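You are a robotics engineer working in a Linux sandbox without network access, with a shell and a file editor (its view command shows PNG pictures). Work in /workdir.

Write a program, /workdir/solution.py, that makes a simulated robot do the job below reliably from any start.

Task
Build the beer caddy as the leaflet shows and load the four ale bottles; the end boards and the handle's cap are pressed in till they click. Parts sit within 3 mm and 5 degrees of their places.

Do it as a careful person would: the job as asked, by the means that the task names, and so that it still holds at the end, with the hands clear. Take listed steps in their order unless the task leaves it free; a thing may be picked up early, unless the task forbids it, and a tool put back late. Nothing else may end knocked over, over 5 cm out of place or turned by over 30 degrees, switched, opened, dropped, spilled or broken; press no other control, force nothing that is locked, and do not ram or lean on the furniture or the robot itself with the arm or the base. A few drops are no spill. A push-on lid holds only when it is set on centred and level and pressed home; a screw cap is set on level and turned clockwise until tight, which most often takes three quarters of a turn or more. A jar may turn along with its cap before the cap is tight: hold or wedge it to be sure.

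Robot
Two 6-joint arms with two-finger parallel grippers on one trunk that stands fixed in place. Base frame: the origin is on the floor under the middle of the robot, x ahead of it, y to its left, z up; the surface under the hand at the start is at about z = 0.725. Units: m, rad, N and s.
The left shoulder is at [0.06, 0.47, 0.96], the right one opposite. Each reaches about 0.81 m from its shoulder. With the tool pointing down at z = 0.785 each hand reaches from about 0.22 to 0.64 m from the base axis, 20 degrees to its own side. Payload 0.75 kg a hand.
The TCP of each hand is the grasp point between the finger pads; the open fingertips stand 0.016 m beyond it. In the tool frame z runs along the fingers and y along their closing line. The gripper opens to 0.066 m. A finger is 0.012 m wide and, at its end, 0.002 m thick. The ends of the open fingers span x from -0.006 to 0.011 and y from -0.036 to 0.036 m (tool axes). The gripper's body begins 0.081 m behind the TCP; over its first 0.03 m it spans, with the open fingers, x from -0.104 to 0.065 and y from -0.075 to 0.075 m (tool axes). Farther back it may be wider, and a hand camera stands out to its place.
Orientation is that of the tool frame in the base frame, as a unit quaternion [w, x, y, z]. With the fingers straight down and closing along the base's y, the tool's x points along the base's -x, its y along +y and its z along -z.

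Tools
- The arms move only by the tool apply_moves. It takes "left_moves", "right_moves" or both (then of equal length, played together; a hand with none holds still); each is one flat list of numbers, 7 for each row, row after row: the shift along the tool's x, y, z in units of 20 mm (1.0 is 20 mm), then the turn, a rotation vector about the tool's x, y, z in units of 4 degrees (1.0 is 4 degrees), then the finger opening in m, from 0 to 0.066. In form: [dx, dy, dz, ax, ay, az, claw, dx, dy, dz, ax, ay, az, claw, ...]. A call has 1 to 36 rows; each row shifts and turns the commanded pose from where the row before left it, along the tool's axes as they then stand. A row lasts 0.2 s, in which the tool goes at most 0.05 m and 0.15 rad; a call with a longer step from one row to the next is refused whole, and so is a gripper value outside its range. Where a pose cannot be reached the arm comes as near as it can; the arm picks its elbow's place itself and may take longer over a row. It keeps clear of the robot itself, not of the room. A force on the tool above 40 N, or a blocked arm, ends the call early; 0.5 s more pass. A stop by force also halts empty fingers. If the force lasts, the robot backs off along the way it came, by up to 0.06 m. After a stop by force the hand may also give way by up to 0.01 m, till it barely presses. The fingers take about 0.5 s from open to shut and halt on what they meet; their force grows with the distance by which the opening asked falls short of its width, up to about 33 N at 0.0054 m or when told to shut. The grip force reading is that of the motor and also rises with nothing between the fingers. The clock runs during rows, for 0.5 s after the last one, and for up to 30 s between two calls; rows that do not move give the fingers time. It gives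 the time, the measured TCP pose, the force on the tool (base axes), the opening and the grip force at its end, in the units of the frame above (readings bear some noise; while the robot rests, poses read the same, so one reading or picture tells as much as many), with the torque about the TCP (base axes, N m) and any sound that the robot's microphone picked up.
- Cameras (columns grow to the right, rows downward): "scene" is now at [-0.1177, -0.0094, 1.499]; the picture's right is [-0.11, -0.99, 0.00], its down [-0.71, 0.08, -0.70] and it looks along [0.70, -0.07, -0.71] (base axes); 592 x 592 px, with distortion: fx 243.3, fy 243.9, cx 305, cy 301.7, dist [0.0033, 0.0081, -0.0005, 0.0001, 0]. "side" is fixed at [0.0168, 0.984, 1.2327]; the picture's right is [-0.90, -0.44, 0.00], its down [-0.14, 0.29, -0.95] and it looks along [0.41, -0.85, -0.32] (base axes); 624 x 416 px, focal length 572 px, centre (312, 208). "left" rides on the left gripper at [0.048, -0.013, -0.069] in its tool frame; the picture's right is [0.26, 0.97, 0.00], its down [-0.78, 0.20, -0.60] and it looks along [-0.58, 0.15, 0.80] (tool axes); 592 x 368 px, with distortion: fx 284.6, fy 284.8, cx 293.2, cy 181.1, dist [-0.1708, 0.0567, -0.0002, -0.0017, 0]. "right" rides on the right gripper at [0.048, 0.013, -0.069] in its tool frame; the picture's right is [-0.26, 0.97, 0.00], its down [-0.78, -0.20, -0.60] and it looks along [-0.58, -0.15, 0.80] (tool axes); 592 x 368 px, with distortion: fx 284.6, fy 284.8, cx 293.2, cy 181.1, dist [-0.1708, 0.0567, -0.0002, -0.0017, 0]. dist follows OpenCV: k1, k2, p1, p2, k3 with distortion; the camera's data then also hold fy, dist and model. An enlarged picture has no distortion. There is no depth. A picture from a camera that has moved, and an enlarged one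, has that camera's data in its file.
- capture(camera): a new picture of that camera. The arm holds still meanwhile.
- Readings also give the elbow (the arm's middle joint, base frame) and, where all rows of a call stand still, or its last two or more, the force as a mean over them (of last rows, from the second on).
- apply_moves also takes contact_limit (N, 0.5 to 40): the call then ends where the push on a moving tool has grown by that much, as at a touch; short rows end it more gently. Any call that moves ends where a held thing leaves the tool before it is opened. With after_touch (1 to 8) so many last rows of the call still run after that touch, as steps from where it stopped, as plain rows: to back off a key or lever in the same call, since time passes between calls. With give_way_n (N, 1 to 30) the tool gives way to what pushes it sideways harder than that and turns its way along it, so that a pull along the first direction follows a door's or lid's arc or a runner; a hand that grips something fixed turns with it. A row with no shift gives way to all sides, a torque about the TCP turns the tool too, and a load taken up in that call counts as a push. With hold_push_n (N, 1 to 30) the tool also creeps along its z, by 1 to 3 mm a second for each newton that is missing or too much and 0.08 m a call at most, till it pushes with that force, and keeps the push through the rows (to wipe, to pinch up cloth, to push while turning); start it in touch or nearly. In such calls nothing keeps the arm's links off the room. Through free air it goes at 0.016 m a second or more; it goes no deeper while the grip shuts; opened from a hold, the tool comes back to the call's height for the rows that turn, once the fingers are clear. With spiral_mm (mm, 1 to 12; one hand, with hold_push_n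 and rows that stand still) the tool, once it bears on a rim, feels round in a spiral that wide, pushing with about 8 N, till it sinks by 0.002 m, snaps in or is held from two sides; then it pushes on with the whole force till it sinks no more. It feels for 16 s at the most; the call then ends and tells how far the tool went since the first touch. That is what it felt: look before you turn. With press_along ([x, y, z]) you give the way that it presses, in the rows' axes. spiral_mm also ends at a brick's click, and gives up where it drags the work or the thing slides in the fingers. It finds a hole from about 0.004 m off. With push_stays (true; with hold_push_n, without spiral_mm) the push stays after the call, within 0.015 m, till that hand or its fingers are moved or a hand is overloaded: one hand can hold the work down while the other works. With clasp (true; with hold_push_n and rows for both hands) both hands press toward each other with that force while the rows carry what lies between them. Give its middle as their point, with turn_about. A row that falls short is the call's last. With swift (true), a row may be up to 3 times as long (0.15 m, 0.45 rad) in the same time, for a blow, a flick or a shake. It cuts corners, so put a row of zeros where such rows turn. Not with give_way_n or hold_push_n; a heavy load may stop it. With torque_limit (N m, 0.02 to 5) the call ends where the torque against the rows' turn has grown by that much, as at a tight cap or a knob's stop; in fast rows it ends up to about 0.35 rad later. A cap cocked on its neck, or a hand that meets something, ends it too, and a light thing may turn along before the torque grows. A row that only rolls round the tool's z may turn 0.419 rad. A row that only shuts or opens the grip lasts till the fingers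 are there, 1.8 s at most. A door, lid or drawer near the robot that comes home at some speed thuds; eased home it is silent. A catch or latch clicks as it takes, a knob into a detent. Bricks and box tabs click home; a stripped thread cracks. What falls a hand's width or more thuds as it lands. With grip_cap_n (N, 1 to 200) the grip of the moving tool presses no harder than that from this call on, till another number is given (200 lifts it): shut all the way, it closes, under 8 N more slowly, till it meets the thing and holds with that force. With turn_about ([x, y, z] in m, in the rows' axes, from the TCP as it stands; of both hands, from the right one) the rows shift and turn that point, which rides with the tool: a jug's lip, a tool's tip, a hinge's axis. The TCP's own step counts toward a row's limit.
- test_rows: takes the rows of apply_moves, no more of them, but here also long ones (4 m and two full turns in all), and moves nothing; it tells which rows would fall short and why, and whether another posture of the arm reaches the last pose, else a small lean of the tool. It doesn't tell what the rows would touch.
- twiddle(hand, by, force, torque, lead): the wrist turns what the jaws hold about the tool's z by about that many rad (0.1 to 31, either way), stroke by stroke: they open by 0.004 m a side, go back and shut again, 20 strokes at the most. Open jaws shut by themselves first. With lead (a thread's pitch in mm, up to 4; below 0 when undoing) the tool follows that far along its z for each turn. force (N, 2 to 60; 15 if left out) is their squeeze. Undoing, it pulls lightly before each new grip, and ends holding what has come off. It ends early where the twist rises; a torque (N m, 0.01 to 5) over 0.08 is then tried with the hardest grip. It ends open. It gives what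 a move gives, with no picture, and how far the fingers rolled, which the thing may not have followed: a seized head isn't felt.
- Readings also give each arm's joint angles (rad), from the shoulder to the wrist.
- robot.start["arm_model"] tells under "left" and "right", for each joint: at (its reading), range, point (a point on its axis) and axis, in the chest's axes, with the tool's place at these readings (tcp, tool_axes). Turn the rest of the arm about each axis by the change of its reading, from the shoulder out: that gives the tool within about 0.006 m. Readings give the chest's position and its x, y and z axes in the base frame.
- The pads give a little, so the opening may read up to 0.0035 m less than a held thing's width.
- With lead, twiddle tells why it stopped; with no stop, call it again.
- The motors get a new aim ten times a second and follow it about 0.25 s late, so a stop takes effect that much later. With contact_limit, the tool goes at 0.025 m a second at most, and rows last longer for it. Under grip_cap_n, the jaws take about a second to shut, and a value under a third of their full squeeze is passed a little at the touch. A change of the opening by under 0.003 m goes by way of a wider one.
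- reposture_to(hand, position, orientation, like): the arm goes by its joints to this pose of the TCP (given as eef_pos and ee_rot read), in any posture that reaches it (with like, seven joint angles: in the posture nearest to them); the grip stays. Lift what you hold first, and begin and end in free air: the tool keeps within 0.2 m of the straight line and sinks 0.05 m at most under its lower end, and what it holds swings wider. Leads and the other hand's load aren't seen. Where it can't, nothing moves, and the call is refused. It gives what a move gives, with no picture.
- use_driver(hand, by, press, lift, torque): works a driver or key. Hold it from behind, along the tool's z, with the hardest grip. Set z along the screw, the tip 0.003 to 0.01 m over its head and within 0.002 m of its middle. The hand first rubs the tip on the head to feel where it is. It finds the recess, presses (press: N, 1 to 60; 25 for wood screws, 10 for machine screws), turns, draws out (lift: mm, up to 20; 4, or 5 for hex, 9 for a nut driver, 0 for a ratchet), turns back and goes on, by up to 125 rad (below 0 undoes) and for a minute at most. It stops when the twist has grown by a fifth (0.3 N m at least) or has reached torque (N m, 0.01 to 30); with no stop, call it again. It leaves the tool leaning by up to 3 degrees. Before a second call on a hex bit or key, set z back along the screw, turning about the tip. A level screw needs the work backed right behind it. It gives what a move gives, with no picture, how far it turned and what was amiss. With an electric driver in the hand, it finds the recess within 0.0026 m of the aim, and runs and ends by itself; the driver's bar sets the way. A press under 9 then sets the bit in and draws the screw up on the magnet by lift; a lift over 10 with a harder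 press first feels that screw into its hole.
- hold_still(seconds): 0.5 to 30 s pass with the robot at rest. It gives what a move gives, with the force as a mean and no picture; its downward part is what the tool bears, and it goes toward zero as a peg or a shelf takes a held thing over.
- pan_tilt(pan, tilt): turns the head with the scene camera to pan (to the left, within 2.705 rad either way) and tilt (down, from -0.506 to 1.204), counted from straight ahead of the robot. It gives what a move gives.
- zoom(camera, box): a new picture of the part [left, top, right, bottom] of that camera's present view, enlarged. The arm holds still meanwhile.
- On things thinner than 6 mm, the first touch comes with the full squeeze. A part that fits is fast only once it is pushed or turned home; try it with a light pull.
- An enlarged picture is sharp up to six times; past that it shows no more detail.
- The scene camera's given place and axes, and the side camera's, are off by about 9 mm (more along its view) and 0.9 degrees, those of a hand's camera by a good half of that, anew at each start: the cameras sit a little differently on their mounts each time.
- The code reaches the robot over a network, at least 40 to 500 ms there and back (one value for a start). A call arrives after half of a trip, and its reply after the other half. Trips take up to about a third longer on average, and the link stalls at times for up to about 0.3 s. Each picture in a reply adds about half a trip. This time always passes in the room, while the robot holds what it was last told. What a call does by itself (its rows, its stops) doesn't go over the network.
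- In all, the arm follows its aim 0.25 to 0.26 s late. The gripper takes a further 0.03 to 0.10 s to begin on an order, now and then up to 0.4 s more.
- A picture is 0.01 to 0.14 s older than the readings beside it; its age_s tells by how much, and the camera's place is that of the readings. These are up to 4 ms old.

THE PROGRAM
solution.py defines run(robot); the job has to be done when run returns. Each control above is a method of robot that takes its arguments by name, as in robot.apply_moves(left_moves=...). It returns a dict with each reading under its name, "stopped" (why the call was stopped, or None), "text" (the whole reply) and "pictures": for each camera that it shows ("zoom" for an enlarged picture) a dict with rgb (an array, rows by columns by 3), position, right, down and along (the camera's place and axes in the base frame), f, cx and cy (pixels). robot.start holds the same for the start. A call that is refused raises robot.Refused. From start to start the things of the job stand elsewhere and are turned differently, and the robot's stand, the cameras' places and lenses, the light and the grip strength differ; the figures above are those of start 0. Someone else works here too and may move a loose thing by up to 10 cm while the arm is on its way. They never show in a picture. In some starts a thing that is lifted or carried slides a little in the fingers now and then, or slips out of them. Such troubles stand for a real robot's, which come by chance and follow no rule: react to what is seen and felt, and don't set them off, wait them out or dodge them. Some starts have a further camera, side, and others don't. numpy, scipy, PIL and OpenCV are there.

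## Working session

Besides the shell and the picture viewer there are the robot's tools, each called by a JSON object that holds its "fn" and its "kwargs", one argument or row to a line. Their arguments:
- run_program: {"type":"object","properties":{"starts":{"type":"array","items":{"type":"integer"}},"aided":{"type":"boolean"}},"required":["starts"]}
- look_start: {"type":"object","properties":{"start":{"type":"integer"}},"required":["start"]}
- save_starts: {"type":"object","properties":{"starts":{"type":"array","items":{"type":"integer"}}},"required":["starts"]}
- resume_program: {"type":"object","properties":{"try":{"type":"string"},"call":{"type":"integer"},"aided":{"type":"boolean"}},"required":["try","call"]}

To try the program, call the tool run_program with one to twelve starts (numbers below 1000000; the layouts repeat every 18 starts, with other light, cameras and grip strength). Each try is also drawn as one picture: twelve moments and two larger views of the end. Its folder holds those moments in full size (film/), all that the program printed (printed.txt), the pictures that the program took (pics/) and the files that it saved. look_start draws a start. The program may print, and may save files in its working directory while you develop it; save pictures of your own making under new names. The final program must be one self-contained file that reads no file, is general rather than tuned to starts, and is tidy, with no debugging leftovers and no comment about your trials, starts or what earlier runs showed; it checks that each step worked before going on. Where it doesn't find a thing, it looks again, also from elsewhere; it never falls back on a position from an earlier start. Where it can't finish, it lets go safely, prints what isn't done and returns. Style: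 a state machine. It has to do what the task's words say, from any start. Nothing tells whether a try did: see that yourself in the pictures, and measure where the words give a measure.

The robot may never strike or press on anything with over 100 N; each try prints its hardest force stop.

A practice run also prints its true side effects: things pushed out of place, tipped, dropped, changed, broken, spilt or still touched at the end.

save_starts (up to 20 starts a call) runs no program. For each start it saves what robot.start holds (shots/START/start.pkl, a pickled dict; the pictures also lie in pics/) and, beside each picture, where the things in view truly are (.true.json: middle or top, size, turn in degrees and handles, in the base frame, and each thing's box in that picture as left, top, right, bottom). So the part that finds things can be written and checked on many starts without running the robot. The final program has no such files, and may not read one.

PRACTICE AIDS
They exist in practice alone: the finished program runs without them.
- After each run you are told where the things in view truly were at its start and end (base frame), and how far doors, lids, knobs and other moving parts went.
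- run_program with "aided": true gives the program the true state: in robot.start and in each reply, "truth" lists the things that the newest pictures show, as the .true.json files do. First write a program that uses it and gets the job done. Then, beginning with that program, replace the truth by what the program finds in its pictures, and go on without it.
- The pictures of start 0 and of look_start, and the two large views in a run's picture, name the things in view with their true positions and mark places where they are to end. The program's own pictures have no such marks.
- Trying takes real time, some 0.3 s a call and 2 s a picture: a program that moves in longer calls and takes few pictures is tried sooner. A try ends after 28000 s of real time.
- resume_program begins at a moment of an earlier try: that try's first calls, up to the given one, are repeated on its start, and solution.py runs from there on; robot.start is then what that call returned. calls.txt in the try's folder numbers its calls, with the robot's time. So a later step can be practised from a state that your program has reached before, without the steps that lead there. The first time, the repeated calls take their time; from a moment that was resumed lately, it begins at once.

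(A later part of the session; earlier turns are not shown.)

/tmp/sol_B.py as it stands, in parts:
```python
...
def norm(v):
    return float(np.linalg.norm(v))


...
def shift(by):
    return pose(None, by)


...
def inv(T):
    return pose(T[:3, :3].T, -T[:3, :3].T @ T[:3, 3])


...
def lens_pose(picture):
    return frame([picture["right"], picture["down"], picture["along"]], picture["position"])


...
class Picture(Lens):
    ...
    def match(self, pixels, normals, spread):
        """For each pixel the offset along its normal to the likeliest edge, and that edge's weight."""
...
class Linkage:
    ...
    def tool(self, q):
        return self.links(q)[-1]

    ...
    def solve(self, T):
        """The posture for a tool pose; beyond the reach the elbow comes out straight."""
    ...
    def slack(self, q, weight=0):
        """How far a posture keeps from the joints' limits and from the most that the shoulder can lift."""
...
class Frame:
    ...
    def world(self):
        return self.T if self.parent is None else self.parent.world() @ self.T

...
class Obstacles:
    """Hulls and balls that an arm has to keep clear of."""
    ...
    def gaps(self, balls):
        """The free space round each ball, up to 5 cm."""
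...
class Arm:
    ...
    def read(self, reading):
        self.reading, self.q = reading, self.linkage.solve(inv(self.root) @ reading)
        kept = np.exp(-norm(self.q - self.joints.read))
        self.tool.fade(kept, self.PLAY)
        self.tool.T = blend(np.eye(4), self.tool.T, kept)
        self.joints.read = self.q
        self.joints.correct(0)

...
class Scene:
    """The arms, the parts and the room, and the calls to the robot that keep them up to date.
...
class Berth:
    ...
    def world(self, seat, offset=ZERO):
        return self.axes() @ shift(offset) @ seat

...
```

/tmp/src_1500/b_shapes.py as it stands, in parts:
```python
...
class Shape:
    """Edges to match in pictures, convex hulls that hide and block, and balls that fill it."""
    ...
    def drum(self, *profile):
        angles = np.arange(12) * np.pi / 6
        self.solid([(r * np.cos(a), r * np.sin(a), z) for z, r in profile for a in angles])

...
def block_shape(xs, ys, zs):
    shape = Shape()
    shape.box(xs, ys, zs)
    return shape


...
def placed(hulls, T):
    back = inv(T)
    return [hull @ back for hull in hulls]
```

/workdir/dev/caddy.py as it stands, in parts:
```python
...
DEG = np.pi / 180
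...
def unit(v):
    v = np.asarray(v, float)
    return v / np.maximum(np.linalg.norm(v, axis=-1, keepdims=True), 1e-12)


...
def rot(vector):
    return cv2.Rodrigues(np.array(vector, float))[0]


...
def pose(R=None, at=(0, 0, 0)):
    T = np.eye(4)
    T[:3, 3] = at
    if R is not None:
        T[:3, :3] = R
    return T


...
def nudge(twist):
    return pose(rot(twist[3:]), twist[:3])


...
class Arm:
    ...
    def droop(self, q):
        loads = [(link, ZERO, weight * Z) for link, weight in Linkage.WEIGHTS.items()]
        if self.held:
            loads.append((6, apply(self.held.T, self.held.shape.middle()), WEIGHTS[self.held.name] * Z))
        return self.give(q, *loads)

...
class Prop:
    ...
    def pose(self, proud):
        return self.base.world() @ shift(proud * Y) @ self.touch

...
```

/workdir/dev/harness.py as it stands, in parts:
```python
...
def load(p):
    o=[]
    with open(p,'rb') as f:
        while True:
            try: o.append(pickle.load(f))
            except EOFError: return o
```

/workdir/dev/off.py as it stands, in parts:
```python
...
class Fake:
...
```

View /tmp/m1.png

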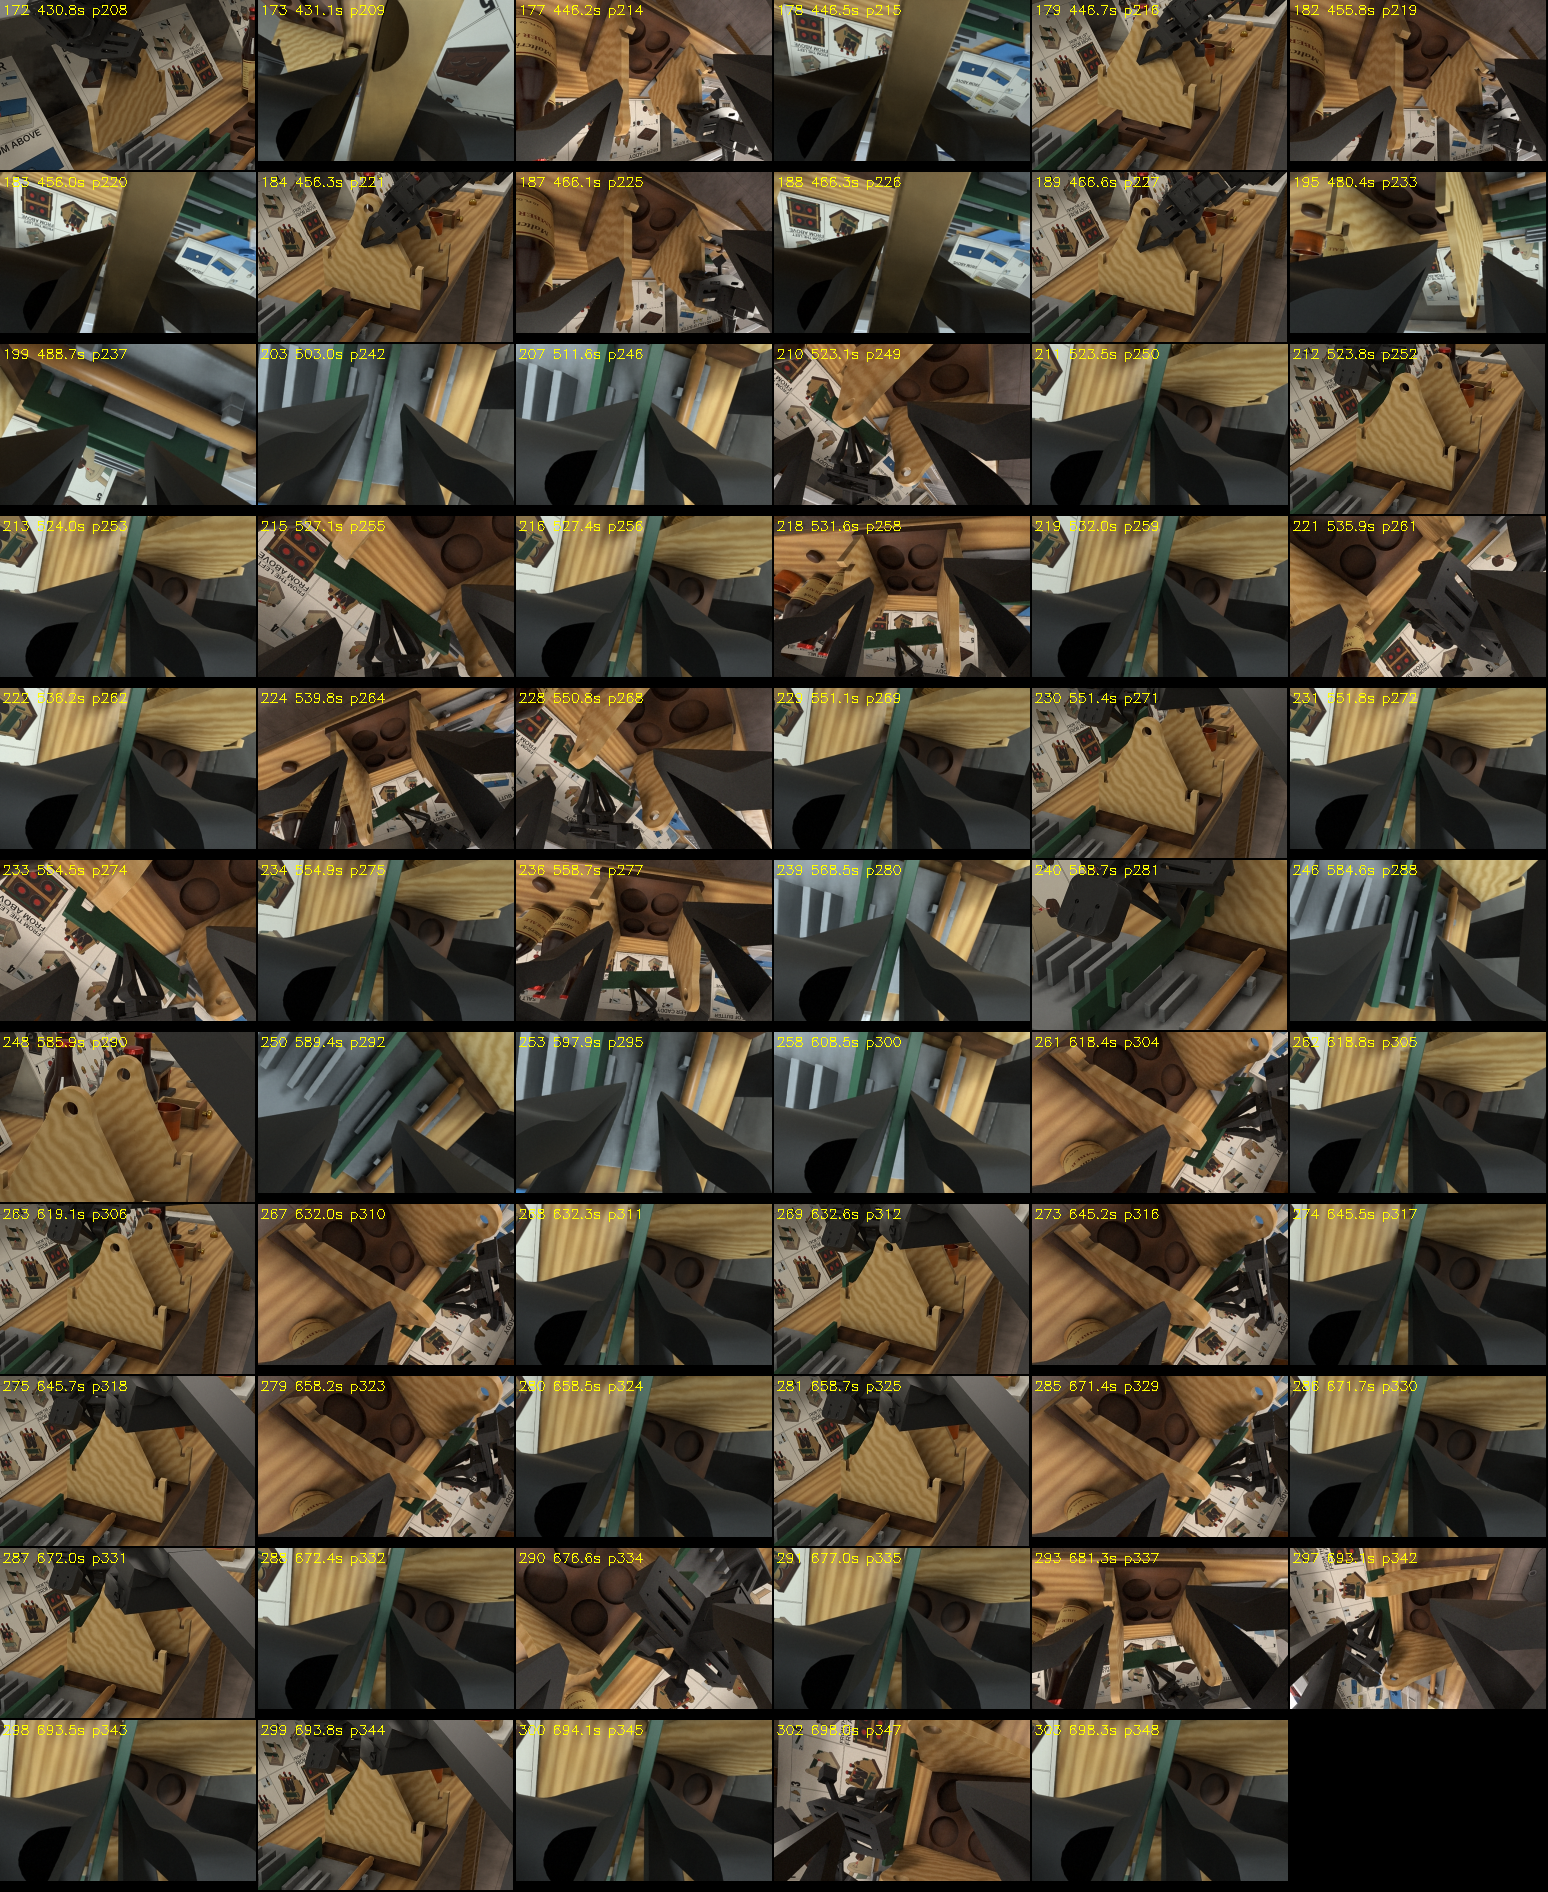

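View /tmp/m2.png

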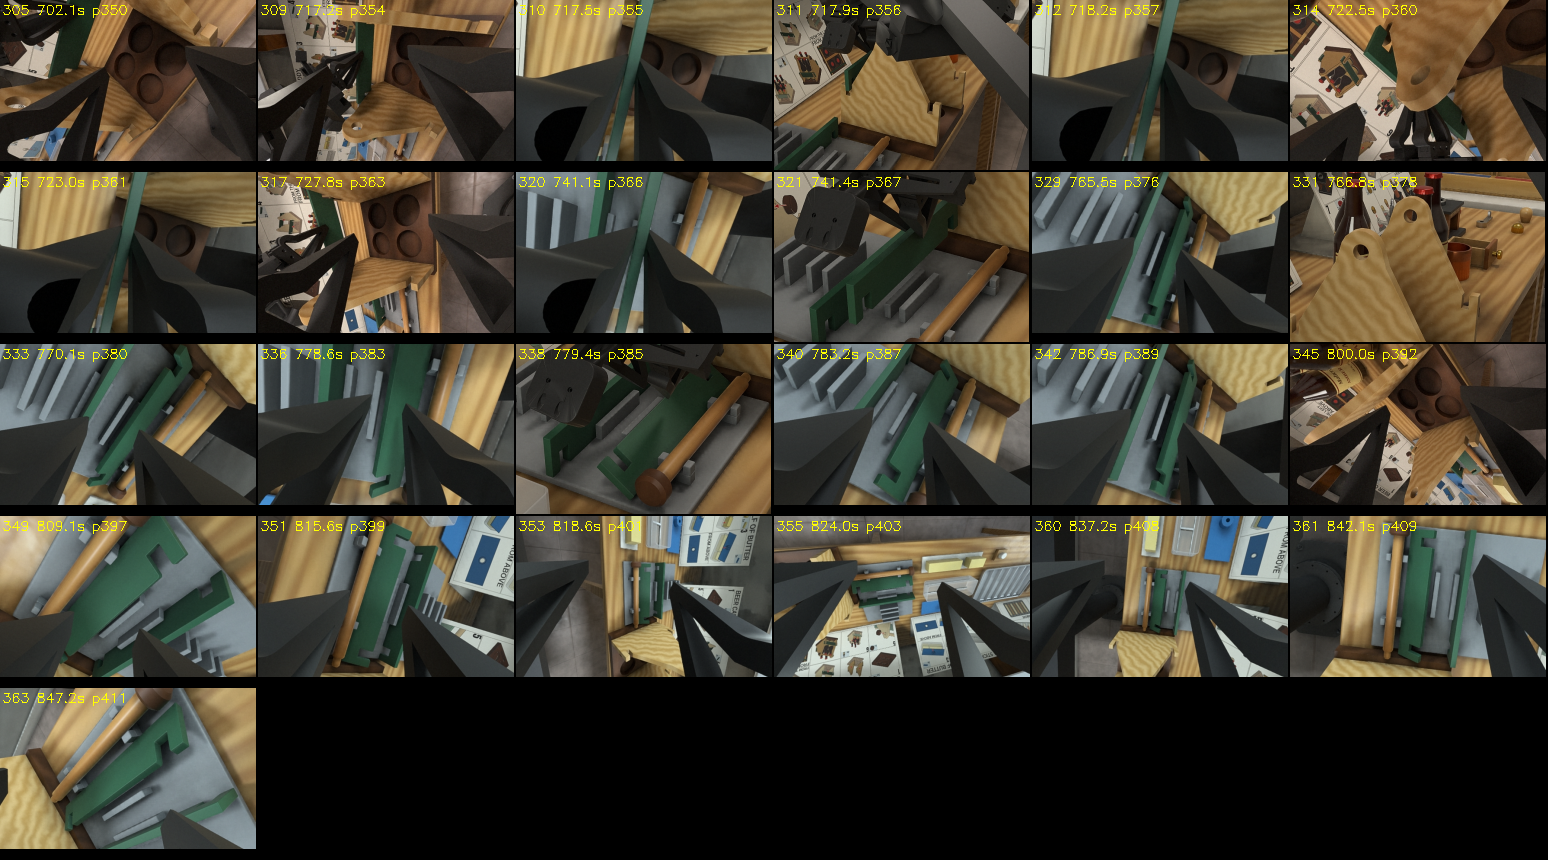

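```bash
cd /workdir/dev; cat > q180.py <<'E'
from st181 import *
import json,glob
S=Scene(Fake(180)); a=S.left; L=a.linkage; print(L.lengths,L.bends)
def show(tag,q,T):
    w=T[:3,3]-L.lengths[5]*T[:3,2]-a.root[:3,3]
    print(tag,q,(T[:3,3]*1e3).round(),'z',T[:3,2],'slack %.3f %.3f reach left %.1f'%(L.slack(q),L.slack(q,.4),(L.lengths[1]+L.lengths[2]-norm(w))*1e3))
for n in (242,246,250,256,269,295,300,305,311,317,324,330,343,355):
    T=lens_pose(json.load(open('/workdir/runs/056_start180/pics/%d_zoom.json'%n)))@inv(a.mount); show(n,L.solve(inv(a.root)@T),T)
print('174')
last=0
for f in sorted(glob.glob('/workdir/runs/056_start174/pics/*_zoom.json')):
    T=lens_pose(json.load(open(f)))@inv(a.mount)
    if norm(T[:3,3]-(.44,-.03,.87))<.08 and abs(T[0,1])>.9: show(f[-13:-10],L.solve(inv(a.root)@T),T)
print('logged runs')
for d in sorted(glob.glob('/workdir/runs/04[89]_*')):
    ls=open(d+'/log.txt').read().split('\n')
    for l in ls:
        if l.startswith('RELEASE') and 'back slat' in l:
            J=pickle.load(open(d+'/state_%s.pkl'%l.split()[2],'rb')); b=J.transfer.arm; T=b.tool.world(); a=b
            show(d[-3:]+b.side+str((J.base.T[:2,3]*1e3).round())+str((inv(J.transfer.part.T)[:3,3]*1e3).round())+' sh'+str(((b.shoulder.T-b.root)[:3,3]*1e3).round()),b.q,b.reading)
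E
python3 q180.py
```

```text
(0, 0.30581455164854404, 0.3000731410839697, 0, 0, 0.19974939299031677) [ 0.   0.2 -0.2  0.   0.   0. ]
242 [0.39 0.55 1.81 0.84 0.67 1.37] [461. 206. 804.] z [ 0.07 -0.53 -0.85] slack 0.471 0.471 reach left 186.2
246 [0.43 0.55 1.76 0.8  0.68 1.47] [462. 187. 813.] z [ 0.06 -0.53 -0.85] slack 0.482 0.482 reach left 176.9
250 [0.72 0.95 0.7  0.53 1.07 2.16] [497. -34. 907.] z [ 0.02 -0.61 -0.79] slack 0.276 0.276 reach left 19.1
256 [0.72 0.95 0.7  0.53 1.07 2.16] [497. -35. 907.] z [ 0.02 -0.61 -0.79] slack 0.275 0.275 reach left 18.9
269 [0.74 1.01 0.54 0.47 1.19 2.23] [496. -38. 910.] z [ 0.01 -0.57 -0.82] slack 0.163 0.163 reach left 8.9
295 [0.39 0.55 1.8  0.82 0.69 1.39] [462. 206. 807.] z [ 0.06 -0.53 -0.85] slack 0.488 0.488 reach left 184.1
300 [0.43 0.54 1.76 0.8  0.7  1.47] [462. 183. 818.] z [ 0.06 -0.53 -0.84] slack 0.497 0.497 reach left 175.4
305 [0.74 0.96 0.65 0.48 1.12 2.19] [493. -36. 910.] z [ 0.02 -0.58 -0.81] slack 0.263 0.263 reach left 15.6
311 [0.75 1.09 0.46 0.42 1.23 2.25] [493. -40. 885.] z [-0.   -0.52 -0.85] slack 0.082 0.082 reach left 5.2
317 [0.75 1.13 0.41 0.42 1.25 2.26] [493. -42. 874.] z [-0.01 -0.52 -0.85] slack 0.032 0.032 reach left 3.4
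324 [0.75 1.12 0.4  0.42 1.25 2.25] [494. -43. 885.] z [-0.   -0.53 -0.85] slack 0.020 0.020 reach left 3.0
330 [0.75 1.14 0.35 0.42 1.29 2.26] [494. -43. 888.] z [-0.01 -0.53 -0.85] slack -0.030 -0.030 reach left 1.7
343 [0.74 1.12 0.42 0.45 1.25 2.26] [494. -39. 877.] z [-0.03 -0.53 -0.84] slack 0.040 0.040 reach left 3.7
355 [0.74 1.14 0.38 0.45 1.28 2.28] [493. -39. 876.] z [-0.04 -0.53 -0.85] slack 0.008 0.008 reach left 2.7
174
288 [0.84 0.96 0.6  0.28 1.32 2.35] [440. -37. 899.] z [-0.03 -0.37 -0.93] slack 0.224 0.224 reach left 12.3
293 [0.85 0.99 0.64 0.27 1.28 2.33] [437. -38. 869.] z [-0.04 -0.35 -0.94] slack 0.230 0.230 reach left 14.7
300 [0.85 1.   0.6  0.27 1.29 2.35] [439. -41. 878.] z [-0.03 -0.36 -0.93] slack 0.222 0.222 reach left 12.2
306 [0.86 0.99 0.64 0.27 1.26 2.34] [436. -41. 870.] z [-0.03 -0.35 -0.94] slack 0.231 0.231 reach left 14.9
312 [0.85 1.   0.62 0.27 1.29 2.34] [438. -38. 871.] z [-0.04 -0.34 -0.94] slack 0.226 0.226 reach left 13.9
317 [0.85 1.01 0.64 0.26 1.26 2.33] [439. -38. 861.] z [-0.03 -0.34 -0.94] slack 0.215 0.215 reach left 14.6
321 [0.85 1.02 0.68 0.27 1.2  2.32] [441. -40. 843.] z [-0.02 -0.35 -0.94] slack 0.204 0.204 reach left 17.4
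325 [0.85 1.04 0.64 0.27 1.23 2.33] [441. -40. 842.] z [-0.03 -0.34 -0.94] slack 0.186 0.186 reach left 15.1
329 [0.86 1.06 0.59 0.24 1.27 2.36] [440. -40. 841.] z [-0.03 -0.31 -0.95] slack 0.159 0.159 reach left 11.5
333 [0.87 1.14 0.44 0.2  1.38 2.39] [439. -39. 839.] z [-0.03 -0.27 -0.96] slack 0.063 0.063 reach left 4.5
335 [0.87 1.14 0.44 0.2  1.38 2.39] [439. -39. 839.] z [-0.03 -0.27 -0.96] slack 0.063 0.063 reach left 4.5
339 [0.87 1.14 0.44 0.2  1.38 2.39] [439. -39. 839.] z [-0.03 -0.27 -0.96] slack 0.062 0.062 reach left 4.4
342 [0.87 1.14 0.44 0.2  1.39 2.39] [439. -39. 839.] z [-0.03 -0.27 -0.96] slack 0.062 0.062 reach left 4.4
345 [0.87 1.14 0.44 0.2  1.39 2.38] [439. -39. 839.] z [-0.03 -0.27 -0.96] slack 0.061 0.061 reach left 4.4
348 [0.87 1.14 0.44 0.2  1.39 2.38] [439. -39. 839.] z [-0.03 -0.27 -0.96] slack 0.061 0.061 reach left 4.4
351 [0.87 1.14 0.44 0.2  1.39 2.38] [439. -39. 839.] z [-0.03 -0.27 -0.96] slack 0.061 0.061 reach left 4.4
427 [0.85 0.95 0.64 0.28 1.29 2.34] [439. -39. 899.] z [-0.02 -0.38 -0.93] slack 0.259 0.259 reach left 14.6
433 [0.85 0.98 0.66 0.27 1.25 2.33] [440. -37. 870.] z [-0.02 -0.35 -0.94] slack 0.238 0.238 reach left 15.9
439 [0.85 0.99 0.65 0.27 1.26 2.33] [437. -39. 865.] z [-0.03 -0.35 -0.94] slack 0.229 0.229 reach left 15.8
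446 [0.85 0.99 0.64 0.27 1.26 2.34] [438. -40. 870.] z [-0.03 -0.36 -0.93] slack 0.232 0.232 reach left 15.1
450 [0.85 0.99 0.67 0.27 1.23 2.32] [438. -38. 860.] z [-0.03 -0.35 -0.94] slack 0.232 0.232 reach left 17.3
454 [0.85 1.01 0.7  0.28 1.19 2.31] [438. -38. 841.] z [-0.03 -0.35 -0.94] slack 0.214 0.214 reach left 19.5
458 [0.85 1.02 0.74 0.28 1.15 2.3 ] [438. -37. 825.] z [-0.03 -0.35 -0.94] slack 0.203 0.203 reach left 22.0
463 [0.66 0.87 0.86 0.7  1.27 1.79] [460.   7. 907.] z [-0.24 -0.6  -0.77] slack 0.350 0.350 reach left 33.0
logged runs
126left[408. -16.][  0. -11.  36.] sh[4. 4. 1.] [0.75 1.07 0.65 0.44 1.05 2.2 ] [492. -38. 833.] z [ 0.01 -0.52 -0.85] slack 0.147 0.147 reach left 15.8
127right[357. -69.][  0. -20.  36.] sh[-1. -5. -1.] [0.76 0.71 1.3  0.11 1.01 2.27] [436. -87. 822.] z [ 0.02  0.15 -0.99] slack 0.507 0.507 reach left 89.8
128left[396. -14.][-0.  9. 32.] sh[-7.  7.  1.] [0.77 1.04 0.75 0.44 0.98 2.21] [483. -35. 820.] z [ 0.02 -0.51 -0.86] slack 0.177 0.177 reach left 23.5
132left[359. -17.][ -0. -18.  35.] sh[-3. -0.  0.] [0.88 1.01 0.71 0.06 1.3  2.42] [440.  -1. 824.] z [ 0.03 -0.12 -0.99] slack 0.209 0.209 reach left 20.0
133right[413.  -3.][-0.  3. 34.] sh[ 5. 13. -1.] [0.71 0.99 0.8  0.31 1.16 2.31] [490. -25. 822.] z [-0.03  0.34 -0.94] slack 0.230 0.230 reach left 27.0
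135left[361.  53.][ 0.  5. 33.] sh[-2. -2. -0.] [0.75 0.77 1.2  0.21 1.03 2.24] [444.  62. 823.] z [-0.01 -0.23 -0.97] slack 0.449 0.449 reach left 74.1
136left[354.   2.][ 0. -3. 35.] sh[  0. -11.   0.] [0.83 0.91 0.91 0.13 1.2  2.32] [438.  18. 826.] z [-0.01 -0.17 -0.98] slack 0.310 0.310 reach left 37.9
137left[410.  48.][ 0.  4. 34.] sh[9. 2. 0.] [0.77 0.98 0.78 0.06 1.23 2.34] [487.  41. 822.] z [ 0.06 -0.14 -0.99] slack 0.241 0.241 reach left 26.0
138left[363. -27.][  0. -20.  33.] sh[-1. -4.  1.] [0.85 1.05 0.66 0.13 1.34 2.39] [441.  -3. 823.] z [-0.03 -0.15 -0.99] slack 0.176 0.176 reach left 15.9
139right[409. -82.][ 1. -3. 34.] sh[-6. -5. -1.] [0.66 0.87 1.   0.28 1.12 2.21] [493. -72. 827.] z [-0.03  0.29 -0.96] slack 0.348 0.348 reach left 48.4
141left[402.  44.][-0.  4. 36.] sh[ 6. -6.  0.] [0.74 0.91 0.92 0.13 1.14 2.24] [486.  50. 824.] z [ 0.04 -0.2  -0.98] slack 0.307 0.307 reach left 38.9
142left[405. 108.][ 0.  3. 34.] sh[ 1. -1. -0.] [0.65 0.78 1.17 0.15 1.05 2.16] [490. 109. 822.] z [ 0.04 -0.19 -0.98] slack 0.437 0.437 reach left 70.4
147left[355.   2.][ 0.  4. 40.] sh[ -7. -13.  -1.] [0.82 0.91 0.9  0.13 1.24 2.34] [441.  27. 828.] z [-0.03 -0.15 -0.99] slack 0.307 0.307 reach left 36.7
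148left[340. 100.][-1. -3. 33.] sh[ 0. -2. -1.] [0.76 0.7  1.32 0.1  1.1  2.35] [422. 102. 823.] z [-0.04 -0.09 -1.  ] slack 0.522 0.522 reach left 92.6
149left[351.   1.][ 0.  4. 36.] sh[-7. -3.  0.] [0.82 0.94 0.85 0.16 1.24 2.35] [442.  17. 824.] z [-0.04 -0.18 -0.98] slack 0.279 0.279 reach left 32.5
151right[408. -30.][ 0. -4. 38.] sh[-7. -4. -0.] [0.7  0.95 0.87 0.34 1.11 2.27] [492. -29. 826.] z [-0.02  0.37 -0.93] slack 0.268 0.268 reach left 33.6
152right[340. -64.][ -0. -19.  35.] sh[-21.  19.  -0.] [0.76 0.7  1.32 0.11 1.   2.18] [433. -91. 821.] z [ 0.02  0.14 -0.99] slack 0.519 0.519 reach left 93.6
158right[453. -79.][-0. -5. 32.] sh[-1.  1. -1.] [0.6  0.99 0.79 0.28 1.17 2.15] [538. -79. 821.] z [ 0.01  0.32 -0.95] slack 0.228 0.228 reach left 26.4
```

```bash
cd /workdir/dev; grep -l "arm is stretched" ../runs/*/*.txt; python3 -c "
from harness import *
import glob
fs=['../runs/041_start70/log.pkl','../runs/039_start45/log.pkl']+[f[:-3]+'pkl' for f in glob.glob('../runs/*/log.txt') if 'is stretched' in open(f).read()]+[os.path.dirname(f)+'/log.pkl' for f in glob.glob('../runs/*/printed.txt') if 'is stretched' in open(f).read()]
for f in fs:
  if not os.path.exists(f): continue
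  L=load(f); t=0; p=None
  for n,nm,k,r in L:
    if 'out of reach' in r['text']:
        side='left' if 'left hand out' in r['text'] else 'right'; m=np.array(k[side+'_moves']).reshape(-1,7)
        print(f[8:20],n,len(m),'dt %.1f'%(r['time_s']-t),'rows way',(np.cumsum(m[:,:3],0)*20)[[3,-1]].round(),'moved',round(norm(np.array(r[side+'_eef_pos'])-p[side+'_eef_pos'])*1e3),[l for l in r['text'].split('\n') if not re.match('(left|right)_|time|chest|head',l)])
    if 'time_s' in r: t=r['time_s']; p=r
" | cut -c1-700
```

```text
../runs/004_start7/printed.txt
../runs/028_start13/log.txt
../runs/028_start18/log.txt
041_start70/ 60 17 dt 1.8 rows way [[-13.   2.  -3.]
 [ -0.   2.   2.]] moved 11 ["left hand out of reach, approached as far as the arm can: row 4 (row 4: the arm would meet the robot's body; short by 0.004 m and 0.0 rad)", "left joints allow a turn about the tool's z of: [0.0, -3.665]"]
039_start45/ 448 36 dt 5.2 rows way [[-1. -0.  1.]
 [-8. -0.  7.]] moved 8 ['right hand out of reach, approached as far as the arm can: row 23 (row 23: joint 6 at its end (1 is at the shoulder); short by 0.012 m and 0.052 rad)', "right joints allow a turn about the tool's z of: [0.0, -6.109]"]
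028_start18/ 64 5 dt 1.2 rows way [[ 7.  2. 27.]
 [10.  3. 36.]] moved 14 ['right hand out of reach, approached as far as the arm can: row 3 (row 3: the arm is stretched; short by 0.008 m and 0.017 rad)', "right joints allow a turn about the tool's z of: [2.967, -2.967]"]
028_start13/ 62 14 dt 1.3 rows way [[ -2.  -5. -16.]
 [  5.   4.  -3.]] moved 5 ['right hand out of reach, approached as far as the arm can: row 2 (row 2: the arm is stretched; short by 0.011 m and 0.017 rad)', "right joints allow a turn about the tool's z of: [2.967, -3.142]"]
028_start13/ 70 14 dt 1.4 rows way [[ -3.  -5. -16.]
 [  5.   4.  -4.]] moved 13 ['right hand out of reach, approached as far as the arm can: row 4 (row 4: the arm is stretched; short by 0.013 m and 0.017 rad)', "right joints allow a turn about the tool's z of: [2.967, -3.142]", 'stops so far: 1']
028_start13/ 78 14 dt 1.5 rows way [[ -3.  -5. -16.]
 [  5.   4.  -4.]] moved 13 ['right hand out of reach, approached as far as the arm can: row 4 (row 4: the arm is stretched; short by 0.013 m and 0.017 rad)', "right joints allow a turn about the tool's z of: [2.967, -3.142]", 'stops so far: 2']
```

```bash
cd /workdir/dev; cat > sf.py <<'E'
from st181 import *
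S=Scene(Fake(181))
def P(r,s):
    w,*ax=r[s+'_ee_rot']; return pose(rot(unit(ax)*2*np.arctan2(norm(ax),w)),r[s+'_eef_pos'])
for d,n,s in (('041_start70',60,'left'),('039_start45',448,'right'),('028_start18',64,'right'),('028_start13',62,'right'),('028_start13',70,'right')):
    L=[l for l in load('../runs/%s/log.pkl'%d) if l[0]>=n and l[1]=='apply_moves' and s+'_moves' in l[2]][:2]; a=getattr(S,s)
    if len(L)<2: continue
    cm=lambda T:(lambda q:a.root@a.linkage.tool(q+a.droop(q)))(a.linkage.solve(inv(a.root)@T))
    D=np.eye(4)
    for m in np.array(L[1][2][s+'_moves']).reshape(-1,7): D=D@nudge(np.r_[m[:3]*.02,m[3:6]*4*DEG])
    A,B=P(L[0][3],s),P(L[1][3],s); c=cm(B)@inv(D)
    print(d,n,'implied command - reading',((c-A)[:3,3]*1e3).round(),' - (reading+droop)',((c-cm(A))[:3,3]*1e3).round())
E
python3 sf.py; grep -n "re\.\(find\|match\|search\)\|^import" caddy.py
```

```text
041_start70 60 implied command - reading [-3. -3.  0.]  - (reading+droop) [-4.  0. -9.]
039_start45 448 implied command - reading [ 4.  5. 17.]  - (reading+droop) [2. 3. 7.]
028_start18 64 implied command - reading [-2. -2. 22.]  - (reading+droop) [-1. -1.  3.]
028_start13 62 implied command - reading [  1.   1. -50.]  - (reading+droop) [  2.   2. -68.]
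028_start13 70 implied command - reading [  2.   2. -33.]  - (reading+droop) [  3.   3. -52.]
7:import contextlib
8:import dataclasses
9:import enum
10:import functools
11:import itertools
12:import re
13:import time
15:import cv2
16:import numpy as np
876:            offsets, strength = self.picture.match(outline.pixels, outline.normals, spread)
1261:            shortfalls = np.array(re.findall(r"short by ([\d.]+) m and ([\d.]+) rad", reply["text"]) + [(0, 0)], float)
```

```bash
cd /workdir/tools; sed -n 1,88p ../src/b_shapes.py | grep -A12 "def drum\|def box\|def solid"; grep -n "TRUNK\|origin\|stopped_in" ../src/*.py | cut -c1-170; cat > /tmp/fitb.py <<'E'
import sys; sys.path.insert(0,'/workdir/dev')
from harness import *
hit,free=pickle.load(open('/tmp/body.pkl','rb')); H=np.array([h[1] for h in hit]); F=np.array(free); H[...,9:,3]-=.02; F[...,9:,3]-=.02
for prof in ([(835,95),(900,90),(1040,60)],[(835,105),(900,100),(1040,70)],[(835,100),(940,100),(1040,72)]):
    s=Shape(); s.drum(*prof); O=Obstacles(block_shape((-300,185),(-700,700),(0,845)).hulls+placed(s.hulls,shift((.06,.47,0))))
    g=O.gaps(H).min(1); f=O.gaps(F).min(1); print(prof,(np.sort(g)[-12:]*1e3).round(),'free but banned',(f<0).mean().round(3),(f<-.02).mean().round(3))
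E
python3 /tmp/fitb.py
```

```text
    def solid(self, corners):
        corners = np.array(corners, float) * MM
        self.corners = np.vstack([self.corners, corners])
        self.hulls.append(np.unique(ConvexHull(corners).equations.round(6), axis=0))

    def slab(self, polygon, u, v, half, origin=(0, 0, 0)):
        middle = origin + np.array(polygon) @ [u, v]
        self.solid(np.vstack([middle + half * np.cross(u, v), middle - half * np.cross(u, v)]))

    def box(self, xs, ys, zs):
        self.solid(list(itertools.product(xs, ys, zs)))

    def drum(self, *profile):
        angles = np.arange(12) * np.pi / 6
        self.solid([(r * np.cos(a), r * np.sin(a), z) for z, r in profile for a in angles])

    def beads(self, a, b, radius, end_radius=None):
        a, b = np.r_[a, radius], np.r_[b, end_radius or radius]
        count = int(norm((b - a)[:3]) / max(min(a[3], b[3]), 9)) + 2
        self.balls = np.vstack([self.balls, np.linspace(a, b, count) * MM])

    def middle(self):
        return (self.corners.min(0) + self.corners.max(0)) / 2

    def samples(self, eye, stride=1):
../src/b_shapes.py:38:    def outline(self, polygon, u, v, half, origin=(0, 0, 0)):
../src/b_shapes.py:41:        corners = origin + np.array(polygon) @ [u, v]
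../src/b_shapes.py:62:    def slab(self, polygon, u, v, half, origin=(0, 0, 0)):
../src/b_shapes.py:63:        middle = origin + np.array(polygon) @ [u, v]
../src/b_shapes.py:286:TRUNK = block_shape((-300, 175), (-700, 700), (0, 835))
../src/f_arm.py:126:        self.grips, self.slop, self.bound_for, self.last_way, self.stopped_in = None, 0.02, [], [], []
../src/g_scene.py:58:                        arm.stopped_in.append(arm.q)
../src/g_scene.py:66:        hulls = placed(room_shape(3 * self.squeeze / MM).hulls, self.room) + TRUNK.hulls
../src/g_scene.py:81:        return placed(SHELF.hulls, self.room) + TRUNK.hulls + [hull for thing in things for hull in thing.hulls()]
../src/i_plan.py:138:                 + 5 * sum(np.abs(postures - q).max(2).min(0) < 0.3 for q in arm.stopped_in))
../src/j_skill.py:22:        self.origin, self.clicks, self.begun = part.world(), scene.clicks, False
../src/j_skill.py:28:        back = Transfer(self.scene, None, self.part, None, self.origin)
../src/j_skill.py:29:        back.origin = self.origin
../src/j_skill.py:79:        self.origin, start, lift = self.part.world(), arm.pose_at(arm.aim), self.lift()
../src/j_skill.py:84:            self.part.reset(None, self.origin, spread_of(2, 1))
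../src/k_job.py:68:            hints += [transfer.berth.world(transfer.seat), transfer.origin]
[(835, 95), (900, 90), (1040, 60)] [-7. -4. -3. -3. -3. -1. -1.  0.  1.  3.  4.  5.] free but banned 0.096 0.006
[(835, 105), (900, 100), (1040, 70)] [-9. -9. -9. -8. -8. -7. -5. -5. -4. -1.  0.  3.] free but banned 0.103 0.008
[(835, 100), (940, 100), (1040, 72)] [-9. -9. -9. -9. -8. -8. -8. -7. -4. -3.  0.  3.] free but banned 0.106 0.008
```

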